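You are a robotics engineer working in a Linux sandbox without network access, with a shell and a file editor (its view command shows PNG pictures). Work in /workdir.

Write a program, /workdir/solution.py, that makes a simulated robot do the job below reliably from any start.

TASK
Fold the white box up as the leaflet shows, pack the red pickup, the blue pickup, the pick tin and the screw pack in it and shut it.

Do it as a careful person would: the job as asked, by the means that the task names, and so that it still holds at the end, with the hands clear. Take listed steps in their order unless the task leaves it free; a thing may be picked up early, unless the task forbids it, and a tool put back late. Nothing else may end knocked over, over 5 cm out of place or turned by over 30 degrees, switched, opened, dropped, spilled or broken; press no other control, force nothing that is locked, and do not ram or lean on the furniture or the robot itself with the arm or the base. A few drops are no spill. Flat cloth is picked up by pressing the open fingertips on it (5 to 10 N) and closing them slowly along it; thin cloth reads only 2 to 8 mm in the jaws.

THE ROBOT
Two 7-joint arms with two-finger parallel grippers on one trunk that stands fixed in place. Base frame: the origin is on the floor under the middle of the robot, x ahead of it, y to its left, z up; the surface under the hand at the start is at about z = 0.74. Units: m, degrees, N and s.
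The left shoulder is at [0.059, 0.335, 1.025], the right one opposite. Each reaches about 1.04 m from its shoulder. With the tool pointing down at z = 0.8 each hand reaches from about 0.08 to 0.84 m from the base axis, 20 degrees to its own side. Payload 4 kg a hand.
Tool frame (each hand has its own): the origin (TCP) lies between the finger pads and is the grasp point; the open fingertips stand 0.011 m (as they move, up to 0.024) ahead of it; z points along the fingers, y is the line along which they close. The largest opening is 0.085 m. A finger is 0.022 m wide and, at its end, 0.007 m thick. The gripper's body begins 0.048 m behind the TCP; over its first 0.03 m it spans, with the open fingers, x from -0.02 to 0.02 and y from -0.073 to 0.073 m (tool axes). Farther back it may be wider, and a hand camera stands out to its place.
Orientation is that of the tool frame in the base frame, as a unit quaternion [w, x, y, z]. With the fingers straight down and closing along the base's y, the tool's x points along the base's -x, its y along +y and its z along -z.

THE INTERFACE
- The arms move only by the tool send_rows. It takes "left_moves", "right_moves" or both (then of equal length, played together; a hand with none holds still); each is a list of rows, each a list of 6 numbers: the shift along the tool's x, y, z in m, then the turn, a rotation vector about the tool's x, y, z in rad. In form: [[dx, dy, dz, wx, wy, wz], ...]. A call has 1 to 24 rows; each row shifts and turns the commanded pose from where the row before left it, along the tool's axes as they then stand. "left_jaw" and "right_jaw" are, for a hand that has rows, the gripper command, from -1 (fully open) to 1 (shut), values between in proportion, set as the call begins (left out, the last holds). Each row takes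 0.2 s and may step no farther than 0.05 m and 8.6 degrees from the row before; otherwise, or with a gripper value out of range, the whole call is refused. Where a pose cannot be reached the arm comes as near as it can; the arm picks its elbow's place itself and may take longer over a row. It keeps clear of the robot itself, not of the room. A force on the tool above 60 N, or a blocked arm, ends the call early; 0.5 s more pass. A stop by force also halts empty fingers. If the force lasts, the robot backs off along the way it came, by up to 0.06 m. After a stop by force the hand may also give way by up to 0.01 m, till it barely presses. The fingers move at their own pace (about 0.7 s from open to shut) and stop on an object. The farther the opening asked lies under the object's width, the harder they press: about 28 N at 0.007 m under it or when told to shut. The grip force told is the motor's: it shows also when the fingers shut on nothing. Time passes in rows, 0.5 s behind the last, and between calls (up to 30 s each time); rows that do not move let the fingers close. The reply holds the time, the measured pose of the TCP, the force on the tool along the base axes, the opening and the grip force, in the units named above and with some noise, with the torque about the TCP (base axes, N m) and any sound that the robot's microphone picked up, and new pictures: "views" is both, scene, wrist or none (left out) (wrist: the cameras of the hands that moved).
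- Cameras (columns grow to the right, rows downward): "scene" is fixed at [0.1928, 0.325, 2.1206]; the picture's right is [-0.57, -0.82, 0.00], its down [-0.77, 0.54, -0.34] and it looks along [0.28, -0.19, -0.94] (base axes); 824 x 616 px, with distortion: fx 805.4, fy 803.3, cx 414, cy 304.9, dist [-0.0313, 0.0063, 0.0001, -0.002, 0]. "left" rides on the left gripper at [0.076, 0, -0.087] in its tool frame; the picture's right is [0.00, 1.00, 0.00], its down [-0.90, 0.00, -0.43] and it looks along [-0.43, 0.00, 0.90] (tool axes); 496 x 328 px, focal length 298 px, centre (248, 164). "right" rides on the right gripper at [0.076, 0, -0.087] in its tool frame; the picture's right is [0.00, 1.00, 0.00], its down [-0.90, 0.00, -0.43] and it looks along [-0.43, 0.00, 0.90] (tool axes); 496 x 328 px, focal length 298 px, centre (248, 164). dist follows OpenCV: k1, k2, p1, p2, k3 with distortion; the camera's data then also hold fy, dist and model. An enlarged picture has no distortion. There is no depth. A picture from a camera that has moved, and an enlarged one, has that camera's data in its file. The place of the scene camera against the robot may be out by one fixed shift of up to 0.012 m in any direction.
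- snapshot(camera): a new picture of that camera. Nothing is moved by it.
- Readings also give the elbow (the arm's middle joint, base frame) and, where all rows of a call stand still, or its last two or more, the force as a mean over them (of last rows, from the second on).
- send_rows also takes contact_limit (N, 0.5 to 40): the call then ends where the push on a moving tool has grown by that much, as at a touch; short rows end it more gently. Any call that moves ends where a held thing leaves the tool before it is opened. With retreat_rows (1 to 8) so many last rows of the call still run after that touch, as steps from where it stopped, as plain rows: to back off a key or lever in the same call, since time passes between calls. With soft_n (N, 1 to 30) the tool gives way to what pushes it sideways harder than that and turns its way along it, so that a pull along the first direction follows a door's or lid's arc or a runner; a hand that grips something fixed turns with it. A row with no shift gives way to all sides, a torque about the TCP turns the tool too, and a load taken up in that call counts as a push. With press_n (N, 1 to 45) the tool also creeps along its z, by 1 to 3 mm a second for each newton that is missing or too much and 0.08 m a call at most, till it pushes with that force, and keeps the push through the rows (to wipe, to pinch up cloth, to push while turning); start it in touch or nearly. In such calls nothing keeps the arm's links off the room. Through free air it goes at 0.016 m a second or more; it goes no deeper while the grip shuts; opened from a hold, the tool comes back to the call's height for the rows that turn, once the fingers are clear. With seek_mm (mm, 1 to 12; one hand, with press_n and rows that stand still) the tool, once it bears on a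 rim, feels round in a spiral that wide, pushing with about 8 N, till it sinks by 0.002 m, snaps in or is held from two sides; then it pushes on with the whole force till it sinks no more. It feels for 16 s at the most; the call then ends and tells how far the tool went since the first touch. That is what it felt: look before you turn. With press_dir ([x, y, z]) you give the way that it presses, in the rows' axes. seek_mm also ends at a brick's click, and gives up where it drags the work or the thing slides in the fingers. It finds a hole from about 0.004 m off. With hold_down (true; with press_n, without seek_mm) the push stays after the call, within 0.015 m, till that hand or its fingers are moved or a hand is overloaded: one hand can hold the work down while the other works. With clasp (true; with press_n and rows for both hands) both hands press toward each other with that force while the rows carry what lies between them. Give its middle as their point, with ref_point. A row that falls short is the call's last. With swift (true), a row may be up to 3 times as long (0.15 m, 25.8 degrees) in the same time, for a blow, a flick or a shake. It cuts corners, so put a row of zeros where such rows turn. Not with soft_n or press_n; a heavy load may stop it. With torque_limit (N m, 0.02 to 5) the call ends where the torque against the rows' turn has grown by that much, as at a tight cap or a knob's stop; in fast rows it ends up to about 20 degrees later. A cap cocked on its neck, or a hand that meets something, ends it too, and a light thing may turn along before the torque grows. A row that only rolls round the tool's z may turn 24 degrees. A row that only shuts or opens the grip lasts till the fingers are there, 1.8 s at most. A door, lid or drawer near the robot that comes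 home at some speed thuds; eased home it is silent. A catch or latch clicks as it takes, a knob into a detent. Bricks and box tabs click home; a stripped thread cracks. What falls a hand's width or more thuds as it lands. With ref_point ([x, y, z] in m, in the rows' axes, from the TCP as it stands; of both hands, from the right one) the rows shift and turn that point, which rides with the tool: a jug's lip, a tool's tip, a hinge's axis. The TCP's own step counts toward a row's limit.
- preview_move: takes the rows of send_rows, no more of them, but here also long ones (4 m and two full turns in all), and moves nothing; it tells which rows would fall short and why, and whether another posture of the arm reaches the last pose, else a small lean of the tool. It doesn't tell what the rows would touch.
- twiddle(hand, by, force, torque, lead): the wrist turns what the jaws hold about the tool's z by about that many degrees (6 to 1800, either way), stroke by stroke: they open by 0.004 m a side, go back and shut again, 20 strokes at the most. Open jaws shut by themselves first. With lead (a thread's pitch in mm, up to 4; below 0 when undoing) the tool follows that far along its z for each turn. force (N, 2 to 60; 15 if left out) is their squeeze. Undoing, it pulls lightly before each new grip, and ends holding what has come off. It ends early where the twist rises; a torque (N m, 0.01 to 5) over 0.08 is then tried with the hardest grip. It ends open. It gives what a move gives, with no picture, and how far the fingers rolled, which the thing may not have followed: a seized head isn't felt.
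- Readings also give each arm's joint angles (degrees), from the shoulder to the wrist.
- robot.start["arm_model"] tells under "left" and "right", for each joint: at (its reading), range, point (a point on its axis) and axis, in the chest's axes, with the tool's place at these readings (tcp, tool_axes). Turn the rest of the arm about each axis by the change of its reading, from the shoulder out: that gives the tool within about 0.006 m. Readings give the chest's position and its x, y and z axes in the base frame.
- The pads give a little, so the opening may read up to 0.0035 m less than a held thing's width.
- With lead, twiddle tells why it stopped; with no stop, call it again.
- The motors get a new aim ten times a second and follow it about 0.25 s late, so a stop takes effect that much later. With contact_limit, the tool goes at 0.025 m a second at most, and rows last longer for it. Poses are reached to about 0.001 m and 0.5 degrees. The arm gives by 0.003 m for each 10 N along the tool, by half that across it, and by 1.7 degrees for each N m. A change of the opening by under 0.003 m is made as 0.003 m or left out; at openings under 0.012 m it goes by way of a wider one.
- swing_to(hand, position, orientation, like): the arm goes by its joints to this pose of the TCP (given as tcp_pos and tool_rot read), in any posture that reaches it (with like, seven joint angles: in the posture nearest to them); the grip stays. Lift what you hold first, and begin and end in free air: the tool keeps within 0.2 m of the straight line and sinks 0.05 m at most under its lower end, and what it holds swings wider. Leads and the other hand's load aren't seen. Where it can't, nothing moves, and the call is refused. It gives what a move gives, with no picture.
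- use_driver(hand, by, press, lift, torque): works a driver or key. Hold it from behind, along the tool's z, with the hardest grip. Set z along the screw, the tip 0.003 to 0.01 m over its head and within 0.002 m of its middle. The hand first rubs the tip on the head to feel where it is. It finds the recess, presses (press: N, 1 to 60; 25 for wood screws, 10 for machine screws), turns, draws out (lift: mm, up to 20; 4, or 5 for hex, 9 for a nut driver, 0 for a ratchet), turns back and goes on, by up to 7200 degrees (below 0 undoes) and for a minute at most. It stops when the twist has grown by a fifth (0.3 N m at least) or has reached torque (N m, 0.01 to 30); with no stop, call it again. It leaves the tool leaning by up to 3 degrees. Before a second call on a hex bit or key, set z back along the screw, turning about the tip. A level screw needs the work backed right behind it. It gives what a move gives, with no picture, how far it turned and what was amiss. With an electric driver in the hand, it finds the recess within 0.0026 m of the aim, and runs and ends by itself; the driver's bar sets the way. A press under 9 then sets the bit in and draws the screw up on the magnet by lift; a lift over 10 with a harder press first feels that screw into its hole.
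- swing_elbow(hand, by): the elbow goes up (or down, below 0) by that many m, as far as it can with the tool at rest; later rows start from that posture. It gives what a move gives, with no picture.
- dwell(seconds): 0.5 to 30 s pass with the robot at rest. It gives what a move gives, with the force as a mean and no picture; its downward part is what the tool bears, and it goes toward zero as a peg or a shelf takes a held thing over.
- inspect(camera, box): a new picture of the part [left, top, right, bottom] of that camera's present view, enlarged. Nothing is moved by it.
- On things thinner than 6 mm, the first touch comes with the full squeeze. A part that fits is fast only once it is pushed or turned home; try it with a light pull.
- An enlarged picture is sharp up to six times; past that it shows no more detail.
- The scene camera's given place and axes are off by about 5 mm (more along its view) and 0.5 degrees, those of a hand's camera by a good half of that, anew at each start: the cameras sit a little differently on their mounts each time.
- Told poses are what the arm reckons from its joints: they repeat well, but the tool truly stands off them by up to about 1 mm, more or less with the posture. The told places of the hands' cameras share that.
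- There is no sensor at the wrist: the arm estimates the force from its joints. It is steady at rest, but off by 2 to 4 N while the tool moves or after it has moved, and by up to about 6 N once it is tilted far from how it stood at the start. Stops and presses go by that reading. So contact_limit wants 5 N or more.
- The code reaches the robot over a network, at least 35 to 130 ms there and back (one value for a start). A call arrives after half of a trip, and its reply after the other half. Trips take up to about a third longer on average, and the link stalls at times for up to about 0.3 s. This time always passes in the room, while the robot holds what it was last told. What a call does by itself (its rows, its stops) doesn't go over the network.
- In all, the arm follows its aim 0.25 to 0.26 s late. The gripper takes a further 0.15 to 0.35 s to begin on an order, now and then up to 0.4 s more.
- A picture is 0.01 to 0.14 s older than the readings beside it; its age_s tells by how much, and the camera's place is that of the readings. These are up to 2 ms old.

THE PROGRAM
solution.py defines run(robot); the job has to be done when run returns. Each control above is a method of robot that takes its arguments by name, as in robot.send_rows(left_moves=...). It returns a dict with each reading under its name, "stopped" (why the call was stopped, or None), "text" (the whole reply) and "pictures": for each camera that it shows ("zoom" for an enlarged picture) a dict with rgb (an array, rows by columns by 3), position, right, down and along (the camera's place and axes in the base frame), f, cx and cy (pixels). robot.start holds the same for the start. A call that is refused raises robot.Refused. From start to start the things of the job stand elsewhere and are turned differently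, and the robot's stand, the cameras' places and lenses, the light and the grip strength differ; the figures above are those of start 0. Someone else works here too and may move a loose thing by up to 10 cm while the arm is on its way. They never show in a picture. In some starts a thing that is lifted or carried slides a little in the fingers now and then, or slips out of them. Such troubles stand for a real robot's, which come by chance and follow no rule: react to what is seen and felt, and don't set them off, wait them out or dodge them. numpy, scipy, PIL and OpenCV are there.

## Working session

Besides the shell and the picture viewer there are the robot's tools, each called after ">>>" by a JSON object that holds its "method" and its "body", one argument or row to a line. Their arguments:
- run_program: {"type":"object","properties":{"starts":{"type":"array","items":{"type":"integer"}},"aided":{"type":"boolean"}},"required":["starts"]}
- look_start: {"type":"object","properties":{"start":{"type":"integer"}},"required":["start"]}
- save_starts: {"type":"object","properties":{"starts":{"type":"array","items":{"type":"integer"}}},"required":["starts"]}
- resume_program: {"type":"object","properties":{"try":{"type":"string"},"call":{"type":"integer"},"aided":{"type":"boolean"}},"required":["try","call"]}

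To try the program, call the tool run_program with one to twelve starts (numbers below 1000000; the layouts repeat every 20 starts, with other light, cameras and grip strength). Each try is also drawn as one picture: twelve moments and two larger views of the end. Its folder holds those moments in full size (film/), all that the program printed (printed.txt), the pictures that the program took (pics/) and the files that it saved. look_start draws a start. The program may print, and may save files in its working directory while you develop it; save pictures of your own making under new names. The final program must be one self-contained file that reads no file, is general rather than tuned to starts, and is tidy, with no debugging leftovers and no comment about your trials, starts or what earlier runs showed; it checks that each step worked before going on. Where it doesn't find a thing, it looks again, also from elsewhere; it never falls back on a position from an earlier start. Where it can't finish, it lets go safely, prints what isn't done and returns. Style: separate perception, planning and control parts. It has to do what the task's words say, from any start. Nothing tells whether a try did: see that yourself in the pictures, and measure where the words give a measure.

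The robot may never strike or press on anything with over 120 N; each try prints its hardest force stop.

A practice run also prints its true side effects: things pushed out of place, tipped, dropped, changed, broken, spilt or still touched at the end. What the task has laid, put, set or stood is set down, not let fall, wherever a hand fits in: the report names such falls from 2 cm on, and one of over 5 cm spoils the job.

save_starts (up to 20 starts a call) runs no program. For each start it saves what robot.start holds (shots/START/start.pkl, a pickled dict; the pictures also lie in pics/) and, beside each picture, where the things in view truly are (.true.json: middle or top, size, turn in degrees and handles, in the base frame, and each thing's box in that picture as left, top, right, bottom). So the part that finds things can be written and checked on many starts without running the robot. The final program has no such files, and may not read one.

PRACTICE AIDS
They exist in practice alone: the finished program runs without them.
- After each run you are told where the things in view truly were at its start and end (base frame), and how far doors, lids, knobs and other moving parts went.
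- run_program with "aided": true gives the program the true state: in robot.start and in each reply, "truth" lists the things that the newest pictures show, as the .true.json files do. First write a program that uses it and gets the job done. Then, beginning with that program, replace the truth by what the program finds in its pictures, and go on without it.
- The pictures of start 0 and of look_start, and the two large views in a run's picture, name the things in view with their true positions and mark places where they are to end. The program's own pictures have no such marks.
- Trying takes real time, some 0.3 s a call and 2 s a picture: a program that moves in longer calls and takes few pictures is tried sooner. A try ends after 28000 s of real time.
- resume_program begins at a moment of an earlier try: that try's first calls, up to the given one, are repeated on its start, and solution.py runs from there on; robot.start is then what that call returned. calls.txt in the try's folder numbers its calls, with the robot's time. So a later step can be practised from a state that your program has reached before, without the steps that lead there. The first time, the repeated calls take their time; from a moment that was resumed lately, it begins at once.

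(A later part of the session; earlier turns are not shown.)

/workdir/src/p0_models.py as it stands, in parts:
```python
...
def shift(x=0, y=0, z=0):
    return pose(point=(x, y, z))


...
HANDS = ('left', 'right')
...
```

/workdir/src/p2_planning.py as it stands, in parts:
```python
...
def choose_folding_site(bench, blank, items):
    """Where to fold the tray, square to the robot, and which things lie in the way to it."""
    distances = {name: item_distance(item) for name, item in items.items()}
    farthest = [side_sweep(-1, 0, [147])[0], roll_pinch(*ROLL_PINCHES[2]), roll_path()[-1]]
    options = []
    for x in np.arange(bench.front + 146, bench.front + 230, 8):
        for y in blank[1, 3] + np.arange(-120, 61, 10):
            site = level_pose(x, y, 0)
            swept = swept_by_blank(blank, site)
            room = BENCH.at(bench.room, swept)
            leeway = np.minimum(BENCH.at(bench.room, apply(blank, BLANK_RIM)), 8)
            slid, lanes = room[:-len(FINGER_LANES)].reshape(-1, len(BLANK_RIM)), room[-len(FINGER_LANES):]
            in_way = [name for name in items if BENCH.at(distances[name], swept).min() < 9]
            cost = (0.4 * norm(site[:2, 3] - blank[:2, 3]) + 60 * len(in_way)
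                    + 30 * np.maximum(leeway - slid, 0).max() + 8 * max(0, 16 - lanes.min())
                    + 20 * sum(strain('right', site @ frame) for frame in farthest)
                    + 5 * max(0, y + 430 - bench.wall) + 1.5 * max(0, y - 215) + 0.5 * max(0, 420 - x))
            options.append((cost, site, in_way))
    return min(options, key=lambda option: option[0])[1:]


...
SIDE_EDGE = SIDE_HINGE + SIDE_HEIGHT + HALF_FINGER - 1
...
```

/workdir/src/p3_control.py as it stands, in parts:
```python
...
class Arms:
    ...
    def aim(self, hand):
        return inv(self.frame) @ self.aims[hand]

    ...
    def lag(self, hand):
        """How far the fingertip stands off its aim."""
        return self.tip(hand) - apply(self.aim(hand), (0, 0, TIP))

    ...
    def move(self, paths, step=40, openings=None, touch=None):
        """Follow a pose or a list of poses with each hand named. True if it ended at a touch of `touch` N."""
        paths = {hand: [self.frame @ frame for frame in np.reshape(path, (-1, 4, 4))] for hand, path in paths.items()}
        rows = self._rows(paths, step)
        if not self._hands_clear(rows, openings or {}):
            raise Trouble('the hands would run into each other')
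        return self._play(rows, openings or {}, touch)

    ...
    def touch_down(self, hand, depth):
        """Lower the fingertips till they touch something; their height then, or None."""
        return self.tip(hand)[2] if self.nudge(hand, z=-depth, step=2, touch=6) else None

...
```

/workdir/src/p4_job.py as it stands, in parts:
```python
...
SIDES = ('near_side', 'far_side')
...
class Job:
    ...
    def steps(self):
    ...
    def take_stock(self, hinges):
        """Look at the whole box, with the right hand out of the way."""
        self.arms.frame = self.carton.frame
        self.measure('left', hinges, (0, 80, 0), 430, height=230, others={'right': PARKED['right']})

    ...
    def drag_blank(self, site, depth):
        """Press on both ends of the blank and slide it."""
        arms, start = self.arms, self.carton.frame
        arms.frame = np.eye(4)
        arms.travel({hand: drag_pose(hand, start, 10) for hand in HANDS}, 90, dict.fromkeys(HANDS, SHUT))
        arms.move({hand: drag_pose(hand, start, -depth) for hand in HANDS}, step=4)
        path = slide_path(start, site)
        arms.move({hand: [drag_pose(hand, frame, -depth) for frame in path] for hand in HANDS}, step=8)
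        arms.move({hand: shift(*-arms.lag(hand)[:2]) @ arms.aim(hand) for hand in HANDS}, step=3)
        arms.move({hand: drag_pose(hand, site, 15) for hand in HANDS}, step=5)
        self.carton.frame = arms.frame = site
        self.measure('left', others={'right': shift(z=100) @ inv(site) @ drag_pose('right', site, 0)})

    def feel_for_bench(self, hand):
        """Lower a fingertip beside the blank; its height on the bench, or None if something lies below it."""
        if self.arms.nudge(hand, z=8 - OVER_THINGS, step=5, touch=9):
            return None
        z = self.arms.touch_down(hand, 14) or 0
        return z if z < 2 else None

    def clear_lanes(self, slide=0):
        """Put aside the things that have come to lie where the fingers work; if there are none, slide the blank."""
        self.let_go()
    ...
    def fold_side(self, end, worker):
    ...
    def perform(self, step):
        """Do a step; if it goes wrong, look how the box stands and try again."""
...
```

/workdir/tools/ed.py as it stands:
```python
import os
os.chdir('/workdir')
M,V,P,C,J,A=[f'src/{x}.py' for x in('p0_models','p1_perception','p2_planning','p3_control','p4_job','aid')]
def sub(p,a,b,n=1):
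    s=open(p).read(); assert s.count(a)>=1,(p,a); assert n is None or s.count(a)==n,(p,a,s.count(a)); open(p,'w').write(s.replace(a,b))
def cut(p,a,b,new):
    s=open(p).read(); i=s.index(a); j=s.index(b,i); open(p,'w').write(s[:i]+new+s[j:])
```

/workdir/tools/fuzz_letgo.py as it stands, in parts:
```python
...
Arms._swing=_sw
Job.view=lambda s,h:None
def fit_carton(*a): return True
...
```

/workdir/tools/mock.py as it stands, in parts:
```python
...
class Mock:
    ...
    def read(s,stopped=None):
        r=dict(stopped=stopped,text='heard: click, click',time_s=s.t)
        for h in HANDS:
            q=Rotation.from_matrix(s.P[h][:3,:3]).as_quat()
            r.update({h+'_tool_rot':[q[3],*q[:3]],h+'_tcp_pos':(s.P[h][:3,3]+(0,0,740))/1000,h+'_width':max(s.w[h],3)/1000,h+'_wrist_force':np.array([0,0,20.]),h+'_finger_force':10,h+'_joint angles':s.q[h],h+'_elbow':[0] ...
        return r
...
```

```bash
cd /workdir && (python3 tools/fuzz_letgo.py runs/089_start5[3-8] runs/081_start4[4-6] &
sed 's/^Job.view=/Arms.part=lambda s:None\nJob.view=/' tools/fuzz_letgo.py > /tmp/f2.py; python3 /tmp/f2.py runs/105_start98 runs/089_start5[3-4] | sed 's/^/NOPART /'; wait) 2>&1 | cut -c1-700
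```

```text
NOPART runs/105_start98 51 {('lift_side:1825', 'the hands are in each '): 1, ('lift_side:1821', 'the hands are in each '): 1, ('let_go:2207', 'the hands are in each '): 2, ('let_go:2206', 'the hands are in each '): 1}
NOPART runs/089_start53 252 {('fold_lid_part:1904', 'the hands are in each '): 1}
runs/089_start53 252 {}
runs/089_start55 231 {}
runs/089_start56 213 {}
runs/089_start57 226 {}
runs/089_start58 241 {}
runs/081_start44 175 {}
runs/081_start45 264 {}
Traceback (most recent call last):
  File "/workdir/tools/fuzz_letgo.py", line 21, in <module>
    calls=pickle.load(open(f'{d}/calls.pkl','rb')); log={}
                      ~~~~^^^^^^^^^^^^^^^^^^^^^^^
FileNotFoundError: [Errno 2] No such file or directory: 'runs/081_start46/calls.pkl'
```

```bash
cd /workdir && cat > dev/x9.py <<'E'
def experiment(job):
    global SIDE_EDGE
    job.take_stock(SIDES)
    SIDE_EDGE+=2
    job.fold_side('far','left')
    SIDE_EDGE-=2
    job.perform(job.steps()[2])
E
./mk at=105:86 exp=dev/x9.py last=2; sed -n 84,87p runs/105_start98/calls.txt
```

```text
resume 105_start98 call 86
84 185.0 s dwell
85 185.1 s snapshot
86 189.4 s swing_to
87 193.0 s swing_to
```

```bash
cd /workdir && ./mk at=105:85 exp=dev/x9.py last=2
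```

```text
resume 105_start98 call 85
```

>>> {"method": "resume_program", "body": {
  "try": "105_start98",
  "call": 85,
  "aided": true
}}

```text
start 98: the program ran to its end; ended at 366 s after 82 calls; force stops 0; side effects: none; picture: runs/106_start98/film.png
truly, at the start (base frame, m): white box middle [0.379, 0.129, 0.741], turned 3.0 degrees; red pickup middle [0.281, -0.121, 0.75], turned 131.0 degrees; white box inside top [0.379, 0.131, 0.743], turned 3.0 degrees; blue pickup middle [0.324, -0.251, 0.75], turned -91.0 degrees; pick tin middle [0.583, -0.21, 0.749], turned 43.0 degrees; screw pack middle [0.471, -0.182, 0.749], turned 174.0 degrees; box leaflet middle [0.622, 0.109, 0.873], turned -90.0 degrees; white box right side middle [0.49, 0.134, 0.741], turned to 0.0 degrees (shut 90.0, open 0.0); white box right front ear middle [0.494, 0.031, 0.741], turned to -0.0 degrees (shut 90.0, open 0.0); white box right back ear middle [0.485, 0.234, 0.741], turned to 0.0 degrees (shut 90.0, open 0.0); white box front wall middle [0.384, 0.028, 0.741], turned to -0.0 degrees (shut 90.0, open 0.0); white box wall top middle [0.385, 0.001, 0.741], turned to -0.0 degrees (shut 90.0, open 0.0); white box back wall middle [0.375, 0.23, 0.741], turned to -0.0 degrees (shut 90.0, open 0.0); white box inner wall middle [0.386, -0.026, 0.741], turned to 0.0 degrees (shut 90.0, open 0.0); white box right lid wing middle [0.471, 0.332, 0.741], turned to 0.0 degrees (shut 90.0, open 0.0); cream dome knob middle [0.43, -0.325, 0.749], turned 90.0 degrees
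truly, at the end (base frame, m): white box middle [0.35, 0.13, 0.742], turned 1.0 degrees; red pickup middle [0.281, -0.121, 0.75], turned 131.0 degrees; white box inside top [0.35, 0.132, 0.743], turned 1.0 degrees; blue pickup middle [0.324, -0.251, 0.75], turned -91.0 degrees; pick tin middle [0.583, -0.21, 0.749], turned 43.0 degrees; screw pack middle [0.471, -0.182, 0.749], turned 174.0 degrees; white box inner wall middle [0.353, -0.025, 0.742], turned to 0.0 degrees (shut 90.0, open 0.0); white box left front ear middle [0.261, 0.026, 0.765], turned to -0.9 degrees (shut 90.0, open 0.0); white box wall top middle [0.352, 0.002, 0.742], turned to 0.1 degrees (shut 90.0, open 0.0); white box front wall middle [0.352, 0.03, 0.742], turned to 0.0 degrees (shut 90.0, open 0.0); white box right front ear middle [0.443, 0.03, 0.765], turned to -0.8 degrees (shut 90.0, open 0.0); white box left side middle [0.259, 0.129, 0.765], turned to 80.4 degrees (shut 90.0, open 0.0); white box right side middle [0.44, 0.132, 0.765], turned to 79.7 degrees (shut 90.0, open 0.0); white box left back ear middle [0.257, 0.229, 0.765], turned to -0.9 degrees (shut 90.0, open 0.0); white box back wall middle [0.347, 0.231, 0.742], turned to -0.0 degrees (shut 90.0, open 0.0); white box right back ear middle [0.439, 0.232, 0.765], turned to -0.8 degrees (shut 90.0, open 0.0)
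truly, parts that move: white box right side turns from 90 (shut) to 0 (open) degrees: 0 at the start, 0 to 137.5 on the way, 79.7 at the end; white box right front ear turns from 90 (shut) to 0 (open) degrees: -0 at the start, -6.3 to -0 on the way, -0.8 at the end; white box right back ear turns from 90 (shut) to 0 (open) degrees: 0 at the start, -6.2 to 0 on the way, -0.8 at the end; white box front wall turns from 90 (shut) to 0 (open) degrees: -0 at the start, -0 to -0 on the way, 0 at the end; white box wall top turns from 90 (shut) to 0 (open) degrees: -0 at the start, -0 to 0.1 on the way, 0.1 at the end; white box back wall turns from 90 (shut) to 0 (open) degrees: -0 at the start, -0 to -0 on the way, -0 at the end; white box inner wall turns from 90 (shut) to 0 (open) degrees: 0 at the start, 0 to 0 on the way, 0 at the end; white box right lid wing turns from 90 (shut) to 0 (open) degrees: 0 at the start, 0 to 0 on the way, 0 at the end
DONE
```

```bash
cd /workdir && ./ps last "fold_side|lift_side|feel|PLAN|GAP|FIT|SAY|let_go|drag|sight" 150 | head -60
```

```text
 FIT 090_take_stock moved [0 0 0] ns=80 fs=-2 err [1 -1 -0] true ns=80
95 fold_side:1809 l [152 -0 41] e[-1 -0 -0] F[-4 -2 -0] w0 
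96 fold_side:1809 r [-38 -25 17] e[-1 -0 0] F[-3 -1 -1] w0 
97 feel_for_bench:1779 l [152 0 8] e[-1 0 0] F[-5 -0 4] w0 
98 feel_for_bench:1781 l [152 0 5] e[-0 0 0] F[-2 -0 -0] w0 STOP row 4 (left hand): changed by as much as was asked; the commanded po
99 let_go:2219 r [326 69 57] e[-0 -1 0] F[-1 0 -0] w0 
100 let_go:2220 r [326 69 199] e[-0 -1 -0] F[-2 -0 -2] w0 
101 let_go:2219 l [517 131 55] e[-0 0 1] F[-3 -0 -0] w0 
102 let_go:2220 l [517 131 199] e[-0 -0 0] F[-3 -0 -1] w0 
108 sight:2034 r [281 -121 78] e[-1 -0 -1] F[-1 -1 0] w85 
111 sight:2034 r [325 -249 78] e[0 0 -1] F[-1 0 -0] w85 
114 sight:2034 r [585 -208 77] e[1 0 -1] F[0 1 -0] w85 
117 sight:2034 r [472 -180 79] e[-0 0 -1] F[-1 0 -0] w85 
 FIT 124_take_stock moved [-0 -0 0] ns=80 fs=-2 err [1 -1 -0] true ns=80
127 drag_blank:1768 l [360 378 14] e[0 0 -0] F[-3 -1 0] w0 
128 drag_blank:1768 r [365 28 18] e[-1 0 -1] F[-3 -0 -0] w0 
129 drag_blank:1769 l [360 378 3] e[0 0 5] F[-4 1 17] w0 | r [366 28 9] e[0 0 6] F[-4 -3 17] w0 
130 drag_blank:1771 l [356 378 3] e[6 1 6] F[3 -0 14] w0 | r [363 28 9] e[7 0 6] F[4 -2 16] w0 
131 drag_blank:1772 l [349 378 3] e[6 1 6] F[3 3 15] w0 | r [356 28 9] e[8 0 7] F[4 -2 15] w0 
132 drag_blank:1773 l [349 378 19] e[-0 0 0] F[-3 0 0] w0 | r [356 27 24] e[0 -0 -0] F[-3 0 -1] w0 
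133 drag_blank:1775 l [-0 250 110] e[-0 0 1] F[-3 -0 0] w0 
136 drag_blank:1775 l [-21 39 236] e[-0 -0 -0] F[-3 -0 1] w85 
137 drag_blank:1775 r [-0 -100 109] e[-0 -0 -1] F[-3 -1 -2] w0 
 FIT 139_drag_blank moved [-4 0 -0] err [0 -1 -0] true ns=80
144 fold_side:1809 l [150 0 41] e[-0 0 -0] F[-4 -0 -0] w0 
145 fold_side:1809 r [-38 -24 16] e[-1 1 -1] F[-3 -0 -0] w0 
146 feel_for_bench:1779 l [150 -0 7] e[-0 -0 -0] F[-2 1 0] w0 
147 feel_for_bench:1781 l [151 0 0] e[-0 0 0] F[-2 -1 1] w0 STOP row 7 (left hand): changed by as much as was asked; the commanded po
148 fold_side:1814 r [-38 -24 9] e[-0 0 8] F[-5 -2 17] w0 
149 fold_side:1814 r [-38 -24 9] e[-0 0 17] F[-6 -6 36] w0 
150 fold_side:1814 r [-38 -24 9] e[-1 0 17] F[-6 -6 36] w0 
151 lift_side:1831 l [144 0 5] e[16 0 5] F[19 -0 -0] w0 | r [-38 -24 9] e[-8 1 17] F[-15 -8 40] w0 fs=6
152 lift_side:1838 l [134 0 29] e[16 1 8] F[16 3 8] w0 fs=37
153 lift_side:1840 l [150 -0 2] e[0 -0 0] F[-3 -1 0] w0 | r [-38 -24 9] e[-1 1 17] F[-7 -7 38] w0 fs=16
154 fold_side:1817 l [130 -0 23] e[4 -0 1] F[2 0 0] w0 fs=47
155 fold_side:1818 l [72 -0 26] e[4 -1 4] F[3 1 6] w0 fs=136 ffe=-3 fbe=-3
157 fold_side:1821 l [118 0 70] e[0 0 0] F[-2 -0 -1] w0 fs=80
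158 fold_side:1822 r [-38 -25 37] e[-0 -0 0] F[-3 1 -2] w0 
159 fold_side:1824 l [118 -0 110] e[0 -0 0] F[-4 -0 -0] w0 
164 fold_side:1824 l [-20 40 236] e[1 0 -0] F[-2 1 1] w85 
165 fold_side:1824 r [-34 -150 110] e[1 -0 0] F[-3 0 -1] w0 
 FIT 167_fold_side moved [0 0 0] ns=80 fs=80 err [0 -1 -0] true ns=80 fs=80
```

```bash
cd /workdir && python3 - <<'E'
exec(open('tools/ed.py').read())
sub(J,"""        arms.move({hand: shift(*-arms.lag(hand)[:2]) @ arms.aim(hand) for hand in HANDS}, step=3)
""","""        arms.move({hand: shift(*-0.6 * arms.lag(hand)[:2]) @ arms.aim(hand) for hand in HANDS}, step=3)
""")
sub(J,'''"""Press on both ends of the blank and slide it."""''','''"""Press on both ends of the blank and slide it; the fingers trail behind their aims, so go a little on."""''')
sub(J,"""        z = self.arms.touch_down(hand, 14) or 0
        return z if z < 2 else None
""","""        z = self.arms.touch_down(hand, 14)
        if z is None:   # the finger hangs beyond the bench's edge
            return 0.7
        return z if z < 2 else None
""")
sub(P,"bench.front + 146,","bench.front + 149,")
E
./mk final; awk 'length>120' src/p*.py; python3 tools/audit.py
```

```text
(no output)
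```

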